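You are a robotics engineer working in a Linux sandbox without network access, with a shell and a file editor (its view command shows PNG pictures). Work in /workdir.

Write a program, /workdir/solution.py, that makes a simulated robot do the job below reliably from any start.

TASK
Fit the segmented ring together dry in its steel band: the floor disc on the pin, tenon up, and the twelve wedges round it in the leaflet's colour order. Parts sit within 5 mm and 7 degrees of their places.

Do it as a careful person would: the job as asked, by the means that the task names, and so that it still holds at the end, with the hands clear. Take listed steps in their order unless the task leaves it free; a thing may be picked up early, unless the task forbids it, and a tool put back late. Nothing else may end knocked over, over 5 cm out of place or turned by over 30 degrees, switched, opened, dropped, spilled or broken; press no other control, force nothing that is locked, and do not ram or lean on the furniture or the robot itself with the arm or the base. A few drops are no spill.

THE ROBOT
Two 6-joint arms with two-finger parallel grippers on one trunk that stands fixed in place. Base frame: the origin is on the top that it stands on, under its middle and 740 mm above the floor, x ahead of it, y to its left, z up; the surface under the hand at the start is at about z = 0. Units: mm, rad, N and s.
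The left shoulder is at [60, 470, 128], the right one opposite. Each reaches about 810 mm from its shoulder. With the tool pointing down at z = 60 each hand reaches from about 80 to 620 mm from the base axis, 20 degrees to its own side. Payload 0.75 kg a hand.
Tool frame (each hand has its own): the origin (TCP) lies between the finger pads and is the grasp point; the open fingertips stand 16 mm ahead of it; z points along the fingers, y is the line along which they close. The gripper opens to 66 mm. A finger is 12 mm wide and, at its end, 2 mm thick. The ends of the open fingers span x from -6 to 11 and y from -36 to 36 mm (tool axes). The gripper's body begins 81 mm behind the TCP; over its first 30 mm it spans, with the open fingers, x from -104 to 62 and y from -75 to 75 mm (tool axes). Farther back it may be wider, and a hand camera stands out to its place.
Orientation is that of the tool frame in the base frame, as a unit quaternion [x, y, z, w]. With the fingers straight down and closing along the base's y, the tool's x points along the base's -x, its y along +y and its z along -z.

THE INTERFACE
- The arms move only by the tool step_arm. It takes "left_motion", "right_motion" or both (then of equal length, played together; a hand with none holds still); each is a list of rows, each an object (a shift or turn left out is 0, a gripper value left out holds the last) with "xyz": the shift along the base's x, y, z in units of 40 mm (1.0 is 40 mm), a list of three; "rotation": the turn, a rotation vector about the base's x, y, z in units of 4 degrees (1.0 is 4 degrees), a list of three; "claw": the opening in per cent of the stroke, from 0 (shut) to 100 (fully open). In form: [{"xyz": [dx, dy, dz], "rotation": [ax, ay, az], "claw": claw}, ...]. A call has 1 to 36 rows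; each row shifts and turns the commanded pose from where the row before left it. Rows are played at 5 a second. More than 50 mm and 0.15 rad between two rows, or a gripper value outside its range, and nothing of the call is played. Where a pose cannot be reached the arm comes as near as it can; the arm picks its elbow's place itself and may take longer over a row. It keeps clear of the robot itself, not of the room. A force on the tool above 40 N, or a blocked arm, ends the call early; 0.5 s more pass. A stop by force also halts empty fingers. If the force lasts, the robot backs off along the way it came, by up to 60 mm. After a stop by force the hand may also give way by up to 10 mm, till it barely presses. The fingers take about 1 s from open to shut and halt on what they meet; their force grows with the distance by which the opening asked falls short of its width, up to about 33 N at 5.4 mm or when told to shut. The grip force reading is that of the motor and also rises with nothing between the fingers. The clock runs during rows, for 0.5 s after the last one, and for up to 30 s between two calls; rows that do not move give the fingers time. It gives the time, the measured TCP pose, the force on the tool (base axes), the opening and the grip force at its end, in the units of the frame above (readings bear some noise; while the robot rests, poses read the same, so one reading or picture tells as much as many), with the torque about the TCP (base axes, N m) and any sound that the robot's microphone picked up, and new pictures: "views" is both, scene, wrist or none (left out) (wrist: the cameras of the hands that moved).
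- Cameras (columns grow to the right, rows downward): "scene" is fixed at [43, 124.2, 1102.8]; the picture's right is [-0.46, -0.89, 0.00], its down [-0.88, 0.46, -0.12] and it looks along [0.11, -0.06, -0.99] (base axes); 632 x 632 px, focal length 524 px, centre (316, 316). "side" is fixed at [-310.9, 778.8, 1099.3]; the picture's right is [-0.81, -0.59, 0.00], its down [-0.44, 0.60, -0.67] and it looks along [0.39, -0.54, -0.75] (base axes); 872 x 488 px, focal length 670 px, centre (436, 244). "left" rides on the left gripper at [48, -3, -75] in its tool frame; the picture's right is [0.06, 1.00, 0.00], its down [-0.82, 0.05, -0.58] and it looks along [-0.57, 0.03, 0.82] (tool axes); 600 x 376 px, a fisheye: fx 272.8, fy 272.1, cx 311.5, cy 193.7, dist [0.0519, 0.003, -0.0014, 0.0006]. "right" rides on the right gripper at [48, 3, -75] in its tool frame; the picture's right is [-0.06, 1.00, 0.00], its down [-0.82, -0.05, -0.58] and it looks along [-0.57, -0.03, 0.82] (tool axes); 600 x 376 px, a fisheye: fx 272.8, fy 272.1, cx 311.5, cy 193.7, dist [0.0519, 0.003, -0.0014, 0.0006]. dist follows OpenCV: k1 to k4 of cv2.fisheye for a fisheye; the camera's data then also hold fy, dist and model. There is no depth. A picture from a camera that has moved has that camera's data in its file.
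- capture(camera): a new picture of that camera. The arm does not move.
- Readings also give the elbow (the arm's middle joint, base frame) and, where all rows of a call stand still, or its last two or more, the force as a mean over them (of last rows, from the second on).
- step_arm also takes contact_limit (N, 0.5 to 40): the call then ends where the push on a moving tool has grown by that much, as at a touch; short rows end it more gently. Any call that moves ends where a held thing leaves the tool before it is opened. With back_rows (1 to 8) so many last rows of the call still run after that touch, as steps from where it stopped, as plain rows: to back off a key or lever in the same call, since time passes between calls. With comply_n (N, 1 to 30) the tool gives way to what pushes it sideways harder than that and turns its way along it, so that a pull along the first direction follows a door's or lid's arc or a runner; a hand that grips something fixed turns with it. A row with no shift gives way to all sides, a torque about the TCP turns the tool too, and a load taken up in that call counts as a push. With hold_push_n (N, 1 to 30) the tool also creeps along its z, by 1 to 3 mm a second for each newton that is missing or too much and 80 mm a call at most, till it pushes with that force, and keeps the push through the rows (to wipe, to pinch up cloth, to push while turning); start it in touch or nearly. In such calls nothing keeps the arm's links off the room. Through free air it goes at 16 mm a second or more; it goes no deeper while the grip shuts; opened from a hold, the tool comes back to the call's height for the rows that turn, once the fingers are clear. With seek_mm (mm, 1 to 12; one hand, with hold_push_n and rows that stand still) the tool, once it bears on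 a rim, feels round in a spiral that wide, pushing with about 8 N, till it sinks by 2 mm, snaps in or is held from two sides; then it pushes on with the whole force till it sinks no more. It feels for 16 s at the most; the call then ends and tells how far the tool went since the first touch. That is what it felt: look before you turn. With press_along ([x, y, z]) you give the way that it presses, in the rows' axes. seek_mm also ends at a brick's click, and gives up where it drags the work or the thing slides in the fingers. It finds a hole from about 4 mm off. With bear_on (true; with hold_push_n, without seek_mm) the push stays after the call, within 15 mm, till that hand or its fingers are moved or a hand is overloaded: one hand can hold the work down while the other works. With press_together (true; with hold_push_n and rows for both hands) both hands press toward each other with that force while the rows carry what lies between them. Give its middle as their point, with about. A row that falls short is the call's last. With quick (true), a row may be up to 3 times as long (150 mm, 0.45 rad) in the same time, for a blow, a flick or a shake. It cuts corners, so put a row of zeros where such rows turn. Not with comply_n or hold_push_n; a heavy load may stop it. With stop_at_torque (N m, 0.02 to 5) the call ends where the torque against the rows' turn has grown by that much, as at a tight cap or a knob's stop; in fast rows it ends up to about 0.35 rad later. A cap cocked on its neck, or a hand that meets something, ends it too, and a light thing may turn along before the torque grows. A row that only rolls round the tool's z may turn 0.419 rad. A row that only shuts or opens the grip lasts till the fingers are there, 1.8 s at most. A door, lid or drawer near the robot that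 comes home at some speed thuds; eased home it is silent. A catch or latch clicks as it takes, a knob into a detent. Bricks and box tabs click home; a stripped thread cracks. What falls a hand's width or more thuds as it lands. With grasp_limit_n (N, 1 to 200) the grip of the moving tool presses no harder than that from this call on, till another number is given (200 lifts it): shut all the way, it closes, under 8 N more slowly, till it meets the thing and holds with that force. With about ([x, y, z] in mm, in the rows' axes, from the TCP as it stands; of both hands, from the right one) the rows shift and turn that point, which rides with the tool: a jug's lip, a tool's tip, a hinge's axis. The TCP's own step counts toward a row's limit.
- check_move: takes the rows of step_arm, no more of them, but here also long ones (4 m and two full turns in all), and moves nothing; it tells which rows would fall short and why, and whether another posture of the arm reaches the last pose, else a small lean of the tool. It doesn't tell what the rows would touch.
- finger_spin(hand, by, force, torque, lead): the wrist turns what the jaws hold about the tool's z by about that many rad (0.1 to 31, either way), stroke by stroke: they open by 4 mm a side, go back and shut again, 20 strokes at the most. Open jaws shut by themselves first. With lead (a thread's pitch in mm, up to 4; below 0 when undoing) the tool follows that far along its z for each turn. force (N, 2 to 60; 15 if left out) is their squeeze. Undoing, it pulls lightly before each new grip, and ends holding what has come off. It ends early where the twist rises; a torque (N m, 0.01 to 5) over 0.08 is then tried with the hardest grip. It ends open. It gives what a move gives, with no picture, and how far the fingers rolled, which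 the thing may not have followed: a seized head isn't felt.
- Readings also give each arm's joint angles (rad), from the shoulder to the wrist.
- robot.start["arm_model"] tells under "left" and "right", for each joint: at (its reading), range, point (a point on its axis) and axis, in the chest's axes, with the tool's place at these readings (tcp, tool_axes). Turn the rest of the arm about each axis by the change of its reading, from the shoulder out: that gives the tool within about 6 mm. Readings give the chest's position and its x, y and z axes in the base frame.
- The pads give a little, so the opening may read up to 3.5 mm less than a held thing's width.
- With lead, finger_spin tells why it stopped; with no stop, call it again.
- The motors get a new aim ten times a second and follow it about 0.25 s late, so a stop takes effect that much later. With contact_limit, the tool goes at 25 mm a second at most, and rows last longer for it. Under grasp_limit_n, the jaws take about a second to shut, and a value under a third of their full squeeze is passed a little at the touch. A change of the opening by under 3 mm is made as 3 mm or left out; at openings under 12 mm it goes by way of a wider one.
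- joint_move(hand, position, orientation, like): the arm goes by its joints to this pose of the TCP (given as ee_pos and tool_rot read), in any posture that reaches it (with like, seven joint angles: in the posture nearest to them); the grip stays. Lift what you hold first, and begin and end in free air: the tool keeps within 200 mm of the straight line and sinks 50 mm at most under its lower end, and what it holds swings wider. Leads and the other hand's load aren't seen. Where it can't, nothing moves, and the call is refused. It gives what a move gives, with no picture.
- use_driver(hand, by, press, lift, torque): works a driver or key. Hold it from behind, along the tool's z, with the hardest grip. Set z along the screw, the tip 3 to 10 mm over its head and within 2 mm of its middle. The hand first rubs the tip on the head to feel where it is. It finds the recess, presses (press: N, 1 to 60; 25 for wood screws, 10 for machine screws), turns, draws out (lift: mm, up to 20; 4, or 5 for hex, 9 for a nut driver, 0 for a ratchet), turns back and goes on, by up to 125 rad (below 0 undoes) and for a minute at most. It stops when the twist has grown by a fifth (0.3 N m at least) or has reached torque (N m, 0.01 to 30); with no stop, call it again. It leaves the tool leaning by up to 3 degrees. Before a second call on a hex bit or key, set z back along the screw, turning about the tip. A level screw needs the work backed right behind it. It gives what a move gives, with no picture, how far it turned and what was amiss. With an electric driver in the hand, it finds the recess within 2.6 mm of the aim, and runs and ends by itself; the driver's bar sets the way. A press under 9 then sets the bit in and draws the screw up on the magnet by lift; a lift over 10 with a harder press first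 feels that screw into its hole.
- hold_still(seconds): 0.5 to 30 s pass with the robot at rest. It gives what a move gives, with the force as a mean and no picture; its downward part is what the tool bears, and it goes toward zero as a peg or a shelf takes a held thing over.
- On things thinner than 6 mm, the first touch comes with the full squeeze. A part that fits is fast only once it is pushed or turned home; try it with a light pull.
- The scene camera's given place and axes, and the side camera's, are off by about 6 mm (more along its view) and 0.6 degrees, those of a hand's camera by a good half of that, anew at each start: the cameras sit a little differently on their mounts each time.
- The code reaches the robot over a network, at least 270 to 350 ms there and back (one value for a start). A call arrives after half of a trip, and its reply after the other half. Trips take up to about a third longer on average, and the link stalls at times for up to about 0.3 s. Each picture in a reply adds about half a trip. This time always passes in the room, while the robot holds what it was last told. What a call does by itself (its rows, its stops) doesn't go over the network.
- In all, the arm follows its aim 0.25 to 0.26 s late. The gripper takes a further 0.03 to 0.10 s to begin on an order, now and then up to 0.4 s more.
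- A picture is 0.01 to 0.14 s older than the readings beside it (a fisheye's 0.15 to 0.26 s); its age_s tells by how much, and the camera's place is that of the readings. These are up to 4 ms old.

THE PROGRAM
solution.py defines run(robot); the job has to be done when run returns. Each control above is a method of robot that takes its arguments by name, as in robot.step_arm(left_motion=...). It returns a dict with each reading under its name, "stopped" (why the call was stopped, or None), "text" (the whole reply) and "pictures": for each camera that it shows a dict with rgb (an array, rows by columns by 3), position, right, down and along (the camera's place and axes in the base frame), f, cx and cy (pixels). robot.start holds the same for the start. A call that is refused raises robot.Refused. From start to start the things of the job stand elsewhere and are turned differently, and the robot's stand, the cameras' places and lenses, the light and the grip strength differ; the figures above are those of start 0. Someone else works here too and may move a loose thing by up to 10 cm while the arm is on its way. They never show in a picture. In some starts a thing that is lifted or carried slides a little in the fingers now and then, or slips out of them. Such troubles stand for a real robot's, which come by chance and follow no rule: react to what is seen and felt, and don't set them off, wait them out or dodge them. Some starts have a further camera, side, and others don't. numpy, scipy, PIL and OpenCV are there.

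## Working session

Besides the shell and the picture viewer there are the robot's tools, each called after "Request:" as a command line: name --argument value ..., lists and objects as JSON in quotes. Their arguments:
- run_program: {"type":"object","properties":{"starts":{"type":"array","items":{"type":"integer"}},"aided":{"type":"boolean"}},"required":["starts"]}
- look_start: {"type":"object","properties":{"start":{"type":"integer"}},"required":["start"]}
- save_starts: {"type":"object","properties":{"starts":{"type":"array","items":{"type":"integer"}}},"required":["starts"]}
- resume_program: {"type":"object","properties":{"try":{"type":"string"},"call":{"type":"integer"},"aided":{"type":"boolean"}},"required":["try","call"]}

Start 0 reads:
clock: 0.0
left_ee_pos: [320.6, 269.1, 301.6]
left_tool_rot: [0.001, 1.0, 0.004, -0.005]
left_contact_force: [0.0, 0.4, 0.4]
left_ft_torque: [-0.01, -0.01, 0.0]
left_opening: 66.0
left_gripper_force: 0.0
left_joint angles: [0.658, -0.065, 0.0, 1.4, 0.0, 1.82, 0.654]
left_elbow: [92.0, 444.8, 431.1]
right_ee_pos: [350.0, -43.6, 216.1]
right_tool_rot: [-0.003, 1.0, -0.007, -0.005]
right_contact_force: [-0.2, 1.0, 0.3]
right_ft_torque: [-0.02, 0.02, -0.04]
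right_opening: 66.0
right_gripper_force: 0.0
right_joint angles: [0.974, 0.67, 0.0, 0.599, 0.002, 1.892, 0.969]
right_elbow: [191.0, -277.0, 326.0]
chest position: [-0.1, 0.1, 128.0]
chest axes: [[1.0, -0.0002, 0.0], [0.0002, 1.0, 0.0], [0.0, 0.0, 1.0]]
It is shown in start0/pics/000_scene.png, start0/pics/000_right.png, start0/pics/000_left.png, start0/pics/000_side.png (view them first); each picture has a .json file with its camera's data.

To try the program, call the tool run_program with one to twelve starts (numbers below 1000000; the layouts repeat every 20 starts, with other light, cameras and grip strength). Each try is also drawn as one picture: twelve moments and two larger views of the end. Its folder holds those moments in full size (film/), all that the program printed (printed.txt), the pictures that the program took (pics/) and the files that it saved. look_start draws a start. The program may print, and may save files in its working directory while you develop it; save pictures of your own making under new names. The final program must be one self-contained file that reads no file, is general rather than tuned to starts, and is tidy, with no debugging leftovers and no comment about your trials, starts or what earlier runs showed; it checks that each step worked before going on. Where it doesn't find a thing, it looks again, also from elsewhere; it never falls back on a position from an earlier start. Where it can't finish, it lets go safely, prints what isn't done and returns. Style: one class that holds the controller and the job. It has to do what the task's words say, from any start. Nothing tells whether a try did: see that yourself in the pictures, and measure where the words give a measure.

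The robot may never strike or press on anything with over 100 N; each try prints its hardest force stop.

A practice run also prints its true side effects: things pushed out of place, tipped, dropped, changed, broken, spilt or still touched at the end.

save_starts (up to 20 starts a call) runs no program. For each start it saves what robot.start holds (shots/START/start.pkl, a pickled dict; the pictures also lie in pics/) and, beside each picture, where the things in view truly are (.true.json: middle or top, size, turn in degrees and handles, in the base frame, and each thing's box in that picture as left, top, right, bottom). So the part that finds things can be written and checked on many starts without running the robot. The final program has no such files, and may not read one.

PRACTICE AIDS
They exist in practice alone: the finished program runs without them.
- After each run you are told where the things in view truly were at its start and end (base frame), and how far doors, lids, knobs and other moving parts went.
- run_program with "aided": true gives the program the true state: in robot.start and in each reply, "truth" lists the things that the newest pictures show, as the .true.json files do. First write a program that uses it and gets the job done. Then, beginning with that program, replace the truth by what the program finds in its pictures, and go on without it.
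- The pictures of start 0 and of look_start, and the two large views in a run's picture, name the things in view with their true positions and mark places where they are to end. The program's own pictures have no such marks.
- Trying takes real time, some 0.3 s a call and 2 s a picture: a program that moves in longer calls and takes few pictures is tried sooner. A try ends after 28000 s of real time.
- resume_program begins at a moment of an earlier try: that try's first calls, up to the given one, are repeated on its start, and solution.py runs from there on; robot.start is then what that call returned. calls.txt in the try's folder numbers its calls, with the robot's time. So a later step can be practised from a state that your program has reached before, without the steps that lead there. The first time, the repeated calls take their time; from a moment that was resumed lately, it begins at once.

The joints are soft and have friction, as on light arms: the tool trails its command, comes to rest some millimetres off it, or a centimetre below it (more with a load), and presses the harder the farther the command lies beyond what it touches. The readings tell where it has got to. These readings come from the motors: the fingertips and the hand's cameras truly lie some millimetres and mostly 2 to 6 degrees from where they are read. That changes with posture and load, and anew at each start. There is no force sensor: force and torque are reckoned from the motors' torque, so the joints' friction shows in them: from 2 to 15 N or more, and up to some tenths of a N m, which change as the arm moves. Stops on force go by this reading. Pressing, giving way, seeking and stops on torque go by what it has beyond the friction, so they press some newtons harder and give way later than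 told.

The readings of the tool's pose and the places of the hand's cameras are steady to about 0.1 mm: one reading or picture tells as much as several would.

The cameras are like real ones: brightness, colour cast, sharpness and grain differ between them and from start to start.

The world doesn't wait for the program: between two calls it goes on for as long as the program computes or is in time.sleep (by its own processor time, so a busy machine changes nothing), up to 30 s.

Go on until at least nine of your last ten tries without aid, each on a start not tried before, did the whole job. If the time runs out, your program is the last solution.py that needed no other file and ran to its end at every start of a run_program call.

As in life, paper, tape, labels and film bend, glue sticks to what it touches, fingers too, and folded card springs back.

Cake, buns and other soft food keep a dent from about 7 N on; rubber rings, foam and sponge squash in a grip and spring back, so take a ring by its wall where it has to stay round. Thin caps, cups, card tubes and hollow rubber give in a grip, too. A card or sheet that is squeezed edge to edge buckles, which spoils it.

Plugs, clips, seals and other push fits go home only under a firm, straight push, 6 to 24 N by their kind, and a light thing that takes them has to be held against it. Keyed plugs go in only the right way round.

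```bash
cd /workdir; ls -laR . | head -60; cat start0/pics/*.json; nproc; free -g; python3 -V; pip list 2>/dev/null
```

```text
.:
total 16
drwxr-xr-x  4 agent agent 4096 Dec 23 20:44 .
drwxr-xr-x 22 root  root  4096 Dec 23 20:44 ..
drwxr-xr-x  2 agent agent 4096 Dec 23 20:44 pics
drwxr-xr-x  3 agent agent 4096 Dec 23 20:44 start0

./pics:
total 8
drwxr-xr-x 2 agent agent 4096 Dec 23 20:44 .
drwxr-xr-x 4 agent agent 4096 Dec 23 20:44 ..

./start0:
total 12
drwxr-xr-x 3 agent agent 4096 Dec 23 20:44 .
drwxr-xr-x 4 agent agent 4096 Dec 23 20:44 ..
drwxr-xr-x 2 agent agent 4096 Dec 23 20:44 pics

./start0/pics:
total 1800
drwxr-xr-x 2 agent agent   4096 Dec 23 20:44 .
drwxr-xr-x 3 agent agent   4096 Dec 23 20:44 ..
-rw-r--r-- 1 agent agent    267 Jan  1  1970 000_left.json
-rw-r--r-- 1 agent agent 296369 Jan  1  1970 000_left.png
-rw-r--r-- 1 agent agent    272 Jan  1  1970 000_right.json
-rw-r--r-- 1 agent agent 336713 Jan  1  1970 000_right.png
-rw-r--r-- 1 agent agent    196 Jan  1  1970 000_scene.json
-rw-r--r-- 1 agent agent 544500 Jan  1  1970 000_scene.png
-rw-r--r-- 1 agent agent    197 Jan  1  1970 000_side.json
-rw-r--r-- 1 agent agent 631003 Jan  1  1970 000_side.png
{"position": [273.1, 265.0, 376.4], "right": [-0.0595, 0.9982, 0.0087], "down": [0.822, 0.044, 0.5678], "along": [0.5663, 0.041, -0.8232], "f": 272.8, "cx": 311.5, "cy": 193.7, "fy": 272.1, "dist": [0.0519, 0.003, -0.0014, 0.0006], "model": "fisheye", "age_s": 0.223}{"position": [301.9, -40.0, 291.2], "right": [0.0535, 0.9985, -0.0155], "down": [0.8226, -0.0353, 0.5675], "along": [0.5661, -0.0431, -0.8232], "f": 272.8, "cx": 311.5, "cy": 193.7, "fy": 272.1, "dist": [0.0519, 0.003, -0.0014, 0.0006], "model": "fisheye", "age_s": 0.193}{"position": [43.0, 124.2, 1102.8], "right": [-0.4638, -0.8859, 0.0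], "down": [-0.8795, 0.4604, -0.1202], "along": [0.1065, -0.0557, -0.9928], "f": 523.5, "cx": 316.0, "cy": 316.0, "age_s": 0.103}{"position": [-310.9, 778.8, 1099.3], "right": [-0.8067, -0.591, 0.0], "down": [-0.4407, 0.6015, -0.6663], "along": [0.3938, -0.5375, -0.7457], "f": 670.4, "cx": 436.0, "cy": 244.0, "age_s": 0.111}2
               total        used        free      shared  buff/cache   available
Mem:               3           0           3           0           0           3
Swap:              0           0           0
Python 3.13.15
```

View /workdir/start0/pics/000_scene.png

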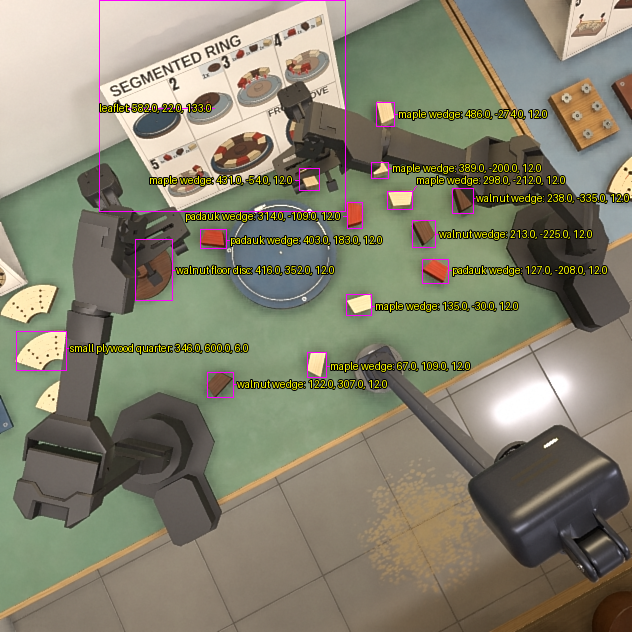

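View /workdir/start0/pics/000_right.png

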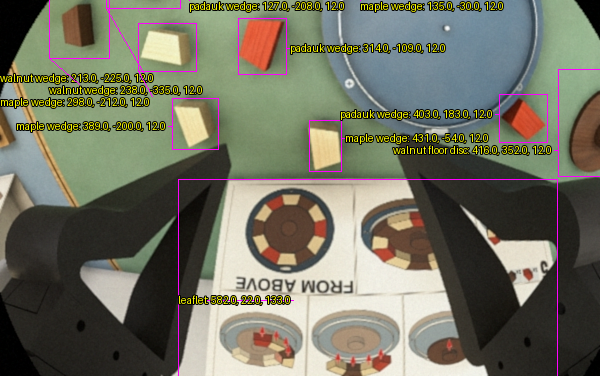

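View /workdir/start0/pics/000_left.png

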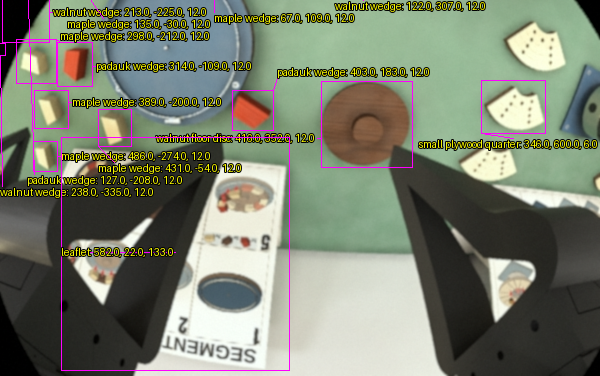

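View /workdir/start0/pics/000_side.png

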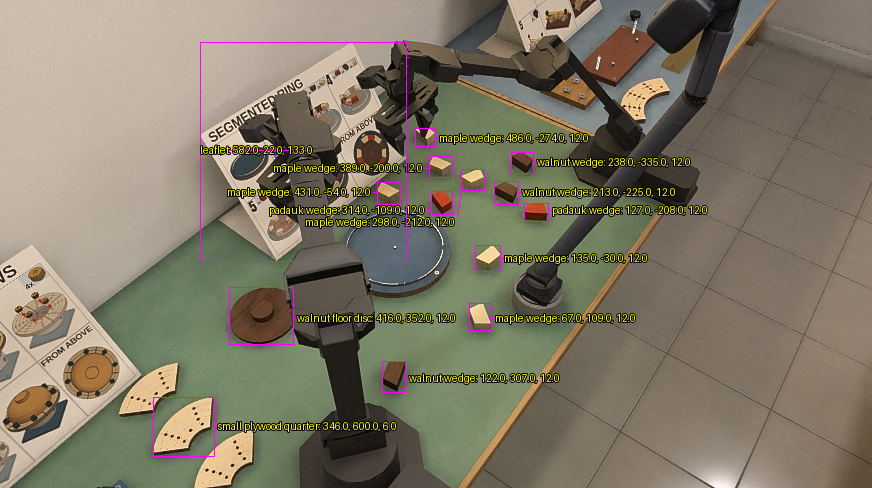

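Request:
save_starts --starts '[0,1,2,3,4,5,6,7,8,9,10,11,12,13,14,15,16,17,18,19]'

```text
shots/0: start.pkl, pics/000_scene.true.json, pics/000_right.true.json, pics/000_left.true.json, pics/000_side.true.json
shots/1: start.pkl, pics/000_scene.true.json, pics/000_right.true.json, pics/000_left.true.json, pics/000_side.true.json
shots/2: start.pkl, pics/000_scene.true.json, pics/000_right.true.json, pics/000_left.true.json, pics/000_side.true.json
shots/3: start.pkl, pics/000_scene.true.json, pics/000_right.true.json, pics/000_left.true.json, pics/000_side.true.json
shots/4: start.pkl, pics/000_scene.true.json, pics/000_right.true.json, pics/000_left.true.json, pics/000_side.true.json
shots/5: start.pkl, pics/000_scene.true.json, pics/000_right.true.json, pics/000_left.true.json, pics/000_side.true.json
shots/6: start.pkl, pics/000_scene.true.json, pics/000_right.true.json, pics/000_left.true.json, pics/000_side.true.json
shots/7: start.pkl, pics/000_scene.true.json, pics/000_right.true.json, pics/000_left.true.json, pics/000_side.true.json
shots/8: start.pkl, pics/000_scene.true.json, pics/000_right.true.json, pics/000_left.true.json, pics/000_side.true.json
shots/9: start.pkl, pics/000_scene.true.json, pics/000_right.true.json, pics/000_left.true.json, pics/000_side.true.json
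shots/10: start.pkl, pics/000_scene.true.json, pics/000_right.true.json, pics/000_left.true.json, pics/000_side.true.json
shots/11: start.pkl, pics/000_scene.true.json, pics/000_right.true.json, pics/000_left.true.json, pics/000_side.true.json
shots/12: start.pkl, pics/000_scene.true.json, pics/000_right.true.json, pics/000_left.true.json, pics/000_side.true.json
shots/13: start.pkl, pics/000_scene.true.json, pics/000_right.true.json, pics/000_left.true.json, pics/000_side.true.json
shots/14: start.pkl, pics/000_scene.true.json, pics/000_right.true.json, pics/000_left.true.json, pics/000_side.true.json
shots/15: start.pkl, pics/000_scene.true.json, pics/000_right.true.json, pics/000_left.true.json, pics/000_side.true.json
shots/16: start.pkl, pics/000_scene.true.json, pics/000_right.true.json, pics/000_left.true.json, pics/000_side.true.json
shots/17: start.pkl, pics/000_scene.true.json, pics/000_right.true.json, pics/000_left.true.json, pics/000_side.true.json
shots/18: start.pkl, pics/000_scene.true.json, pics/000_right.true.json, pics/000_left.true.json, pics/000_side.true.json
shots/19: start.pkl, pics/000_scene.true.json, pics/000_right.true.json, pics/000_left.true.json, pics/000_side.true.json
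```

```bash
cd /workdir; ls -R shots | head -40; ls pics | head; python3 -c "
import numpy, scipy, cv2, PIL
print(numpy.__version__, scipy.__version__, cv2.__version__, PIL.__version__)
import importlib
for m in ['matplotlib','torch','sklearn','skimage','numba','mujoco']:
    try: importlib.import_module(m); print(m,'ok')
    except Exception as e: print(m,'no')
"; which gcc g++
```

```text
shots:
0
1
10
11
12
13
14
15
16
17
18
19
2
3
4
5
6
7
8
9

shots/0:
pics
start.pkl

shots/0/pics:
000_left.json
000_left.png
000_left.true.json
000_right.json
000_right.png
000_right.true.json
000_scene.json
000_scene.png
000_scene.true.json
000_side.json
000_side.png
000_side.true.json

2.3.5 1.16.1 4.12.0 12.3.0
matplotlib no
torch no
sklearn no
skimage no
numba no
mujoco okwhich: no gcc in (/usr/local/sbin:/usr/local/bin:/usr/sbin:/usr/bin:/sbin:/bin)
which: no g++ in (/usr/local/sbin:/usr/local/bin:/usr/sbin:/usr/bin:/sbin:/bin)
```

```bash
cd /workdir; cat shots/0/pics/000_scene.true.json | python3 -m json.tool --compact; echo; python3 -c "
import pickle,numpy as np
s=pickle.load(open('shots/0/start.pkl','rb'))
for k,v in s.items():
    if k=='pictures':
        for c,p in v.items(): print(c,{a:(b.shape if hasattr(b,'shape') else b) for a,b in p.items()})
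    else: print(k,v)
"
```

```text
{"time_s":0.0,"things":[{"name":"walnut floor disc","centre":[416.0,352.0,12.0],"size":[132.0,132.0,24.0],"yaw":-89.0,"tilt":0,"foot_top_z":[0.0,24.0],"box":[135,239,172,300]},{"name":"maple wedge","centre":[389.0,-200.0,12.0],"size":[52.0,30.0,24.0],"yaw":-177.0,"tilt":0,"foot_top_z":[0.0,24.0],"box":[371,162,388,178]},{"name":"padauk wedge","centre":[127.0,-208.0,12.0],"size":[52.0,30.0,24.0],"yaw":32.0,"tilt":0,"foot_top_z":[0.0,24.0],"box":[422,259,448,283]},{"name":"walnut wedge","centre":[213.0,-225.0,12.0],"size":[52.0,30.0,24.0],"yaw":-1.0,"tilt":0,"foot_top_z":[0.0,24.0],"box":[412,220,435,247]},{"name":"maple wedge","centre":[486.0,-274.0,12.0],"size":[52.0,30.0,24.0],"yaw":-16.0,"tilt":0,"foot_top_z":[0.0,24.0],"box":[376,102,394,126]},{"name":"padauk wedge","centre":[314.0,-109.0,12.0],"size":[52.0,30.0,24.0],"yaw":-25.0,"tilt":0,"foot_top_z":[0.0,24.0],"box":[347,202,362,228]},{"name":"walnut wedge","centre":[238.0,-335.0,12.0],"size":[52.0,30.0,24.0],"yaw":-12.0,"tilt":0,"foot_top_z":[0.0,24.0],"box":[452,188,473,213]},{"name":"maple wedge","centre":[431.0,-54.0,12.0],"size":[52.0,30.0,24.0],"yaw":-178.0,"tilt":0,"foot_top_z":[0.0,24.0],"box":[299,168,319,190]},{"name":"maple wedge","centre":[298.0,-212.0,12.0],"size":[52.0,30.0,24.0],"yaw":-112.0,"tilt":0,"foot_top_z":[0.0,24.0],"box":[387,191,412,209]},{"name":"walnut wedge","centre":[122.0,307.0,12.0],"size":[52.0,30.0,24.0],"yaw":111.0,"tilt":0,"foot_top_z":[0.0,24.0],"box":[207,372,233,397]},{"name":"maple wedge","centre":[67.0,109.0,12.0],"size":[52.0,30.0,24.0],"yaw":141.0,"tilt":0,"foot_top_z":[0.0,24.0],"box":[307,352,326,377]},{"name":"maple wedge","centre":[135.0,-30.0,12.0],"size":[52.0,30.0,24.0],"yaw":-99.0,"tilt":0,"foot_top_z":[0.0,24.0],"box":[346,294,371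,315]},{"name":"padauk wedge","centre":[403.0,183.0,12.0],"size":[52.0,30.0,24.0],"yaw":57.0,"tilt":0,"foot_top_z":[0.0,24.0],"box":[200,229,226,248]},{"name":"leaflet","centre":[582.0,22.0,133.0],"size":[420.0,193.0,265.0],"yaw":-93.0,"tilt":0,"foot_top_z":[0.0,265.0],"box":[99,0,345,211]},{"name":"small plywood quarter","centre":[346.0,600.0,6.0],"size":[129.0,68.0,12.0],"yaw":-90.0,"tilt":0,"foot_top_z":[0.0,12.0],"box":[16,331,66,370]}]}

stopped None
text clock: 0.0
left_ee_pos: [320.6, 269.1, 301.6]
left_tool_rot: [0.001, 1.0, 0.004, -0.005]
left_contact_force: [0.0, 0.4, 0.4]
left_ft_torque: [-0.01, -0.01, 0.0]
left_opening: 66.0
left_gripper_force: 0.0
left_joint angles: [0.658, -0.065, 0.0, 1.4, 0.0, 1.82, 0.654]
left_elbow: [92.0, 444.8, 431.1]
right_ee_pos: [350.0, -43.6, 216.1]
right_tool_rot: [-0.003, 1.0, -0.007, -0.005]
right_contact_force: [-0.2, 1.0, 0.3]
right_ft_torque: [-0.02, 0.02, -0.04]
right_opening: 66.0
right_gripper_force: 0.0
right_joint angles: [0.974, 0.67, 0.0, 0.599, 0.002, 1.892, 0.969]
right_elbow: [191.0, -277.0, 326.0]
chest position: [-0.1, 0.1, 128.0]
chest axes: [[1.0, -0.0002, 0.0], [0.0002, 1.0, 0.0], [0.0, 0.0, 1.0]]
clock 0.0
left_ee_pos [320.6, 269.1, 301.6]
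left_tool_rot [0.001, 1.0, 0.004, -0.005]
left_contact_force [0.0, 0.4, 0.4]
left_ft_torque [-0.01, -0.01, 0.0]
left_opening 66.0
left_gripper_force 0.0
left_joint angles [0.658, -0.065, 0.0, 1.4, 0.0, 1.82, 0.654]
left_elbow [92.0, 444.8, 431.1]
right_ee_pos [350.0, -43.6, 216.1]
right_tool_rot [-0.003, 1.0, -0.007, -0.005]
right_contact_force [-0.2, 1.0, 0.3]
right_ft_torque [-0.02, 0.02, -0.04]
right_opening 66.0
right_gripper_force 0.0
right_joint angles [0.974, 0.67, 0.0, 0.599, 0.002, 1.892, 0.969]
right_elbow [191.0, -277.0, 326.0]
chest position [-0.1, 0.1, 128.0]
chest axes [[1.0, -0.0002, 0.0], [0.0002, 1.0, 0.0], [0.0, 0.0, 1.0]]
scene {'position': (3,), 'right': (3,), 'down': (3,), 'along': (3,), 'f': 523.5, 'cx': 316.0, 'cy': 316.0, 'age_s': 0.103, 'rgb': (632, 632, 3)}
right {'position': (3,), 'right': (3,), 'down': (3,), 'along': (3,), 'f': 272.8, 'cx': 311.5, 'cy': 193.7, 'fy': 272.1, 'dist': (4,), 'model': 'fisheye', 'age_s': 0.193, 'rgb': (376, 600, 3)}
left {'position': (3,), 'right': (3,), 'down': (3,), 'along': (3,), 'f': 272.8, 'cx': 311.5, 'cy': 193.7, 'fy': 272.1, 'dist': (4,), 'model': 'fisheye', 'age_s': 0.223, 'rgb': (376, 600, 3)}
side {'position': (3,), 'right': (3,), 'down': (3,), 'along': (3,), 'f': 670.4, 'cx': 436.0, 'cy': 244.0, 'age_s': 0.111, 'rgb': (488, 872, 3)}
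arm_model {'left': {'at': [0.65729, -0.06405, 0.0, 1.39923, -0.00052, 1.82003, 0.65537], 'range': [[-3.05433, 3.05433], [-1.81514, 1.22173], [0.0, 0.0], [0.03491, 3.10669], [-3.05433, 3.05433], [-1.8326, 2.19911], [-3.05433, 3.05433]], 'point': [[60.0, 470.0, -48.0], [60.0, 470.0, 0.0], [60.0, 470.0, 0.0], [91.9, 445.4, 303.2], [245.8, 326.6, 349.9], [322.8, 267.2, 373.3], [321.7, 268.1, 268.5]], 'axis': [[0.0, 0.0, -1.0], [0.6109, 0.7917, 0.0], [0.0, 0.0, 0.0], [0.6109, 0.7917, 0.0], [-0.7698, 0.5941, -0.2334], [0.6109, 0.7917, 0.0005], [0.0105, -0.0087, 0.9999]], 'slides': [False, False, False, False, False, False, False], 'tcp': [320.8, 268.9, 173.5], 'tool_axes': [[-1.0, 0.0009, 0.0098], [0.001, 1.0, 0.0087], [-0.0098, 0.0087, -0.9999]]}, 'right': {'at': [0.97354, 0.66986, 0.0, 0.59795, 0.00105, 1.89194, 0.96779], 'range': [[-3.05433, 3.05433], [-1.81514, 1.22173], [0.0, 0.0], [0.03491, 3.10669], [-3.05433, 3.05433], [-1.8326, 2.19911], [-3.05433, 3.05433]], 'point': [[60.0, -470.0, -48.0], [60.0, -470.0, 0.0], [60.0, -470.0, 0.0], [191.0, -277.4, 198.2], [298.3, -119.5, 257.9], [352.0, -40.6, 287.7], [350.9, -42.1, 183.0]], 'axis': [[0.0, 0.0, 1.0], [-0.8269, 0.5623, 0.0], [0.0, 0.0, 0.0], [-0.8269, 0.5623, 0.0], [0.5367, 0.7892, 0.2984], [-0.8271, 0.5621, 0.001], [-0.011, -0.0145, -0.9998]], 'slides': [False, False, False, False, False, False, False], 'tcp': [349.9, -43.5, 88.0], 'tool_axes': [[-0.9999, -0.0052, 0.0103], [-0.0054, 0.9999, -0.0144], [-0.0102, -0.0145, -0.9998]]}}
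```

Request:
look_start --start 1

```text
clock: 0.0
left_ee_pos: [281.2, 64.7, 268.1]
left_tool_rot: [0.003, 1.0, 0.007, -0.003]
left_contact_force: [0.1, 0.1, 0.1]
left_ft_torque: [-0.01, 0.01, 0.02]
left_opening: 66.0
left_gripper_force: 0.0
left_joint angles: [1.072, 0.431, 0.0, 0.829, 0.0, 1.899, 1.065]
left_elbow: [145.9, 313.1, 376.1]
right_ee_pos: [293.8, -195.9, 265.5]
right_tool_rot: [-0.002, 1.0, -0.004, -0.005]
right_contact_force: [0.2, 0.9, 0.2]
right_ft_torque: [-0.01, 0.0, 0.0]
right_opening: 66.0
right_gripper_force: 0.1
right_joint angles: [0.864, 0.019, 0.0, 1.422, 0.002, 1.714, 0.859]
right_elbow: [101.9, -420.1, 427.1]
chest position: [-0.2, -0.0, 128.0]
chest axes: [[1.0, -0.0002, 0.0], [0.0002, 1.0, 0.0], [0.0, 0.0, 1.0]]
pictures: runs/002_start1/pics/000_scene.png, runs/002_start1/pics/000_right.png, runs/002_start1/pics/000_left.png, runs/002_start1/pics/000_side.png
```

```bash
cd /workdir; mkdir -p tmp; python3 -c "
import pickle,numpy as np,cv2
ims=[]
for i in range(20):
    s=pickle.load(open(f'shots/{i}/start.pkl','rb'))
    print(i,list(s['pictures'].keys()),s['left_ee_pos'],s['right_ee_pos'],s['chest position'], s['arm_model']['left']['point'][1], s['pictures']['scene']['position'], s['pictures']['scene']['along'],s['pictures']['scene']['f'],s['pictures']['scene']['rgb'].shape, s['pictures']['left']['f'])
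    im=s['pictures']['scene']['rgb'][:,:,::-1].copy()
    im=cv2.resize(im,(632,632))
    cv2.putText(im,str(i),(10,30),0,1,(0,0,255),2)
    ims.append(im)
for k in range(0,20,6):
    sub=ims[k:k+6]
    while len(sub)<6: sub.append(np.zeros_like(ims[0]))
    cv2.imwrite(f'tmp/m{k}.png',np.vstack([np.hstack(sub[:3]),np.hstack(sub[3:])]))
"
```

```text
0 ['scene', 'right', 'left', 'side'] [320.6, 269.1, 301.6] [350.0, -43.6, 216.1] [-0.1, 0.1, 128.0] [60.0, 470.0, 0.0] [  43.   124.2 1102.8] [ 0.1065 -0.0557 -0.9928] 523.5 (632, 632, 3) 272.8
1 ['scene', 'right', 'left', 'side'] [281.2, 64.7, 268.1] [293.8, -195.9, 265.5] [-0.2, -0.0, 128.0] [60.0, 470.0, 0.0] [ -17.7 -518.7 1331. ] [ 0.2487  0.331  -0.9103] 811.1 (632, 632, 3) 272.8
2 ['scene', 'right', 'left', 'side'] [275.4, 221.9, 318.6] [346.6, -66.3, 216.1] [0.0, 0.0, 127.9] [60.0, 470.0, 0.0] [  75.1  -79.2 1074.6] [ 0.2802  0.0899 -0.9557] 681.7 (632, 632, 3) 272.8
3 ['scene', 'right', 'left', 'side'] [321.7, 268.1, 295.7] [346.7, -65.7, 216.2] [-0.1, -0.1, 127.9] [60.0, 470.0, 0.0] [  47.   -89.2 1039.5] [ 0.2474  0.1143 -0.9621] 499.4 (632, 632, 3) 272.8
4 ['scene', 'right', 'left', 'side'] [376.3, 390.1, 265.5] [350.9, -37.3, 215.8] [0.1, 0.0, 128.0] [60.0, 470.0, 0.0] [  51.7  155.7 1089.3] [ 0.1965  0.0028 -0.9805] 549.3 (632, 632, 3) 272.8
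5 ['scene', 'right', 'left', 'side'] [365.8, 387.2, 296.2] [350.8, -38.5, 216.0] [0.2, -0.1, 128.0] [60.0, 470.0, 0.0] [-165.   291.3 1325.5] [ 0.3477 -0.1693 -0.9222] 868.2 (632, 632, 3) 272.8
6 ['scene', 'right', 'left', 'side'] [351.9, 224.8, 217.6] [279.8, -67.3, 253.5] [0.1, 0.0, 128.0] [60.0, 470.0, 0.0] [ -16.1 -145.5 1017.5] [ 0.2862  0.1782 -0.9415] 532.8 (632, 632, 3) 272.8
7 ['scene', 'right', 'left', 'side'] [322.2, 142.8, 217.3] [323.4, -139.2, 217.6] [0.1, 0.0, 127.9] [60.0, 470.0, 0.0] [ 476.1 -114.2 1057.6] [-0.1084  0.1336 -0.9851] 570.1 (632, 632, 3) 272.8
8 ['scene', 'right', 'left', 'side'] [312.2, 277.9, 287.0] [285.4, -43.7, 248.0] [-0.1, -0.0, 128.1] [60.0, 470.0, 0.0] [ -18.7  124.9 1050.4] [ 0.1988 -0.1128 -0.9735] 591.1 (632, 632, 3) 272.8
9 ['scene', 'right', 'left', 'side'] [323.6, 139.9, 244.5] [368.0, -197.2, 217.6] [0.1, 0.2, 128.0] [60.0, 470.0, 0.0] [ 118.7   15.3 1090.3] [ 0.1805 -0.0455 -0.9825] 677.8 (632, 632, 3) 272.8
10 ['scene', 'right', 'left', 'side'] [369.4, 193.6, 217.4] [338.8, -99.3, 216.8] [0.2, 0.1, 128.0] [60.0, 470.0, 0.0] [-276.6   66.1 1383.9] [ 0.3449 -0.0474 -0.9374] 868.2 (632, 632, 3) 272.8
11 ['scene', 'right', 'left', 'side'] [322.4, 142.9, 216.9] [320.6, -146.1, 217.5] [0.0, -0.1, 128.1] [60.0, 470.0, 0.0] [-171.   -76.1 1390.2] [ 0.2919  0.0534 -0.9549] 868.2 (632, 632, 3) 272.8
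12 ['scene', 'right', 'left', 'side'] [365.7, 200.4, 217.4] [337.1, -104.9, 244.6] [-0.1, -0.1, 128.0] [60.0, 470.0, 0.0] [-189.1   42.3 1423.9] [ 0.3066 -0.0014 -0.9518] 868.2 (632, 632, 3) 272.8
13 ['scene', 'right', 'left', 'side'] [330.2, 123.1, 245.1] [321.6, -145.3, 248.9] [-0.1, -0.0, 127.9] [60.0, 470.0, 0.0] [ 244.  -315.2 1442.3] [-0.0139  0.1929 -0.9811] 859.7 (632, 632, 3) 272.8
14 ['scene', 'right', 'left', 'side'] [354.3, 308.5, 271.3] [349.2, -54.7, 216.2] [-0.0, 0.0, 127.9] [60.0, 470.0, 0.0] [ 408.5 -132.8 1429. ] [-0.0722  0.0854 -0.9937] 854.9 (632, 632, 3) 272.8
15 ['scene', 'right', 'left', 'side'] [340.5, 242.7, 266.7] [343.8, -76.9, 216.4] [-0.0, 0.1, 128.2] [60.0, 470.0, 0.0] [-1.6480e+02 -4.0000e-01  1.4069e+03] [ 0.3396 -0.0085 -0.9405] 868.2 (632, 632, 3) 272.8
16 ['scene', 'right', 'left', 'side'] [320.3, 269.3, 279.4] [347.2, -62.0, 216.5] [0.1, 0.1, 127.9] [60.0, 470.0, 0.0] [-144.   219.6 1062.5] [ 0.3696 -0.2041 -0.9065] 537.9 (632, 632, 3) 272.8
17 ['scene', 'right', 'left', 'side'] [323.6, 140.3, 217.6] [327.0, -131.2, 262.2] [0.1, -0.1, 128.1] [60.0, 470.0, 0.0] [-172.9  152.7 1343.4] [ 0.3758 -0.1102 -0.9201] 794.8 (632, 632, 3) 272.8
18 ['scene', 'right', 'left', 'side'] [329.8, 336.7, 285.4] [395.9, -469.1, 203.3] [-0.1, 0.0, 128.3] [60.0, 470.0, 0.0] [  61.6  -91.5 1103.7] [ 0.1762  0.0944 -0.9798] 466.5 (632, 632, 3) 272.8
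19 ['scene', 'right', 'left', 'side'] [322.7, 266.4, 280.1] [378.9, -642.7, 204.2] [0.0, 0.1, 128.0] [60.0, 470.0, 0.0] [  72.4  -81.7 1211.4] [ 0.1749 -0.0223 -0.9843] 453.6 (632, 632, 3) 272.8
```

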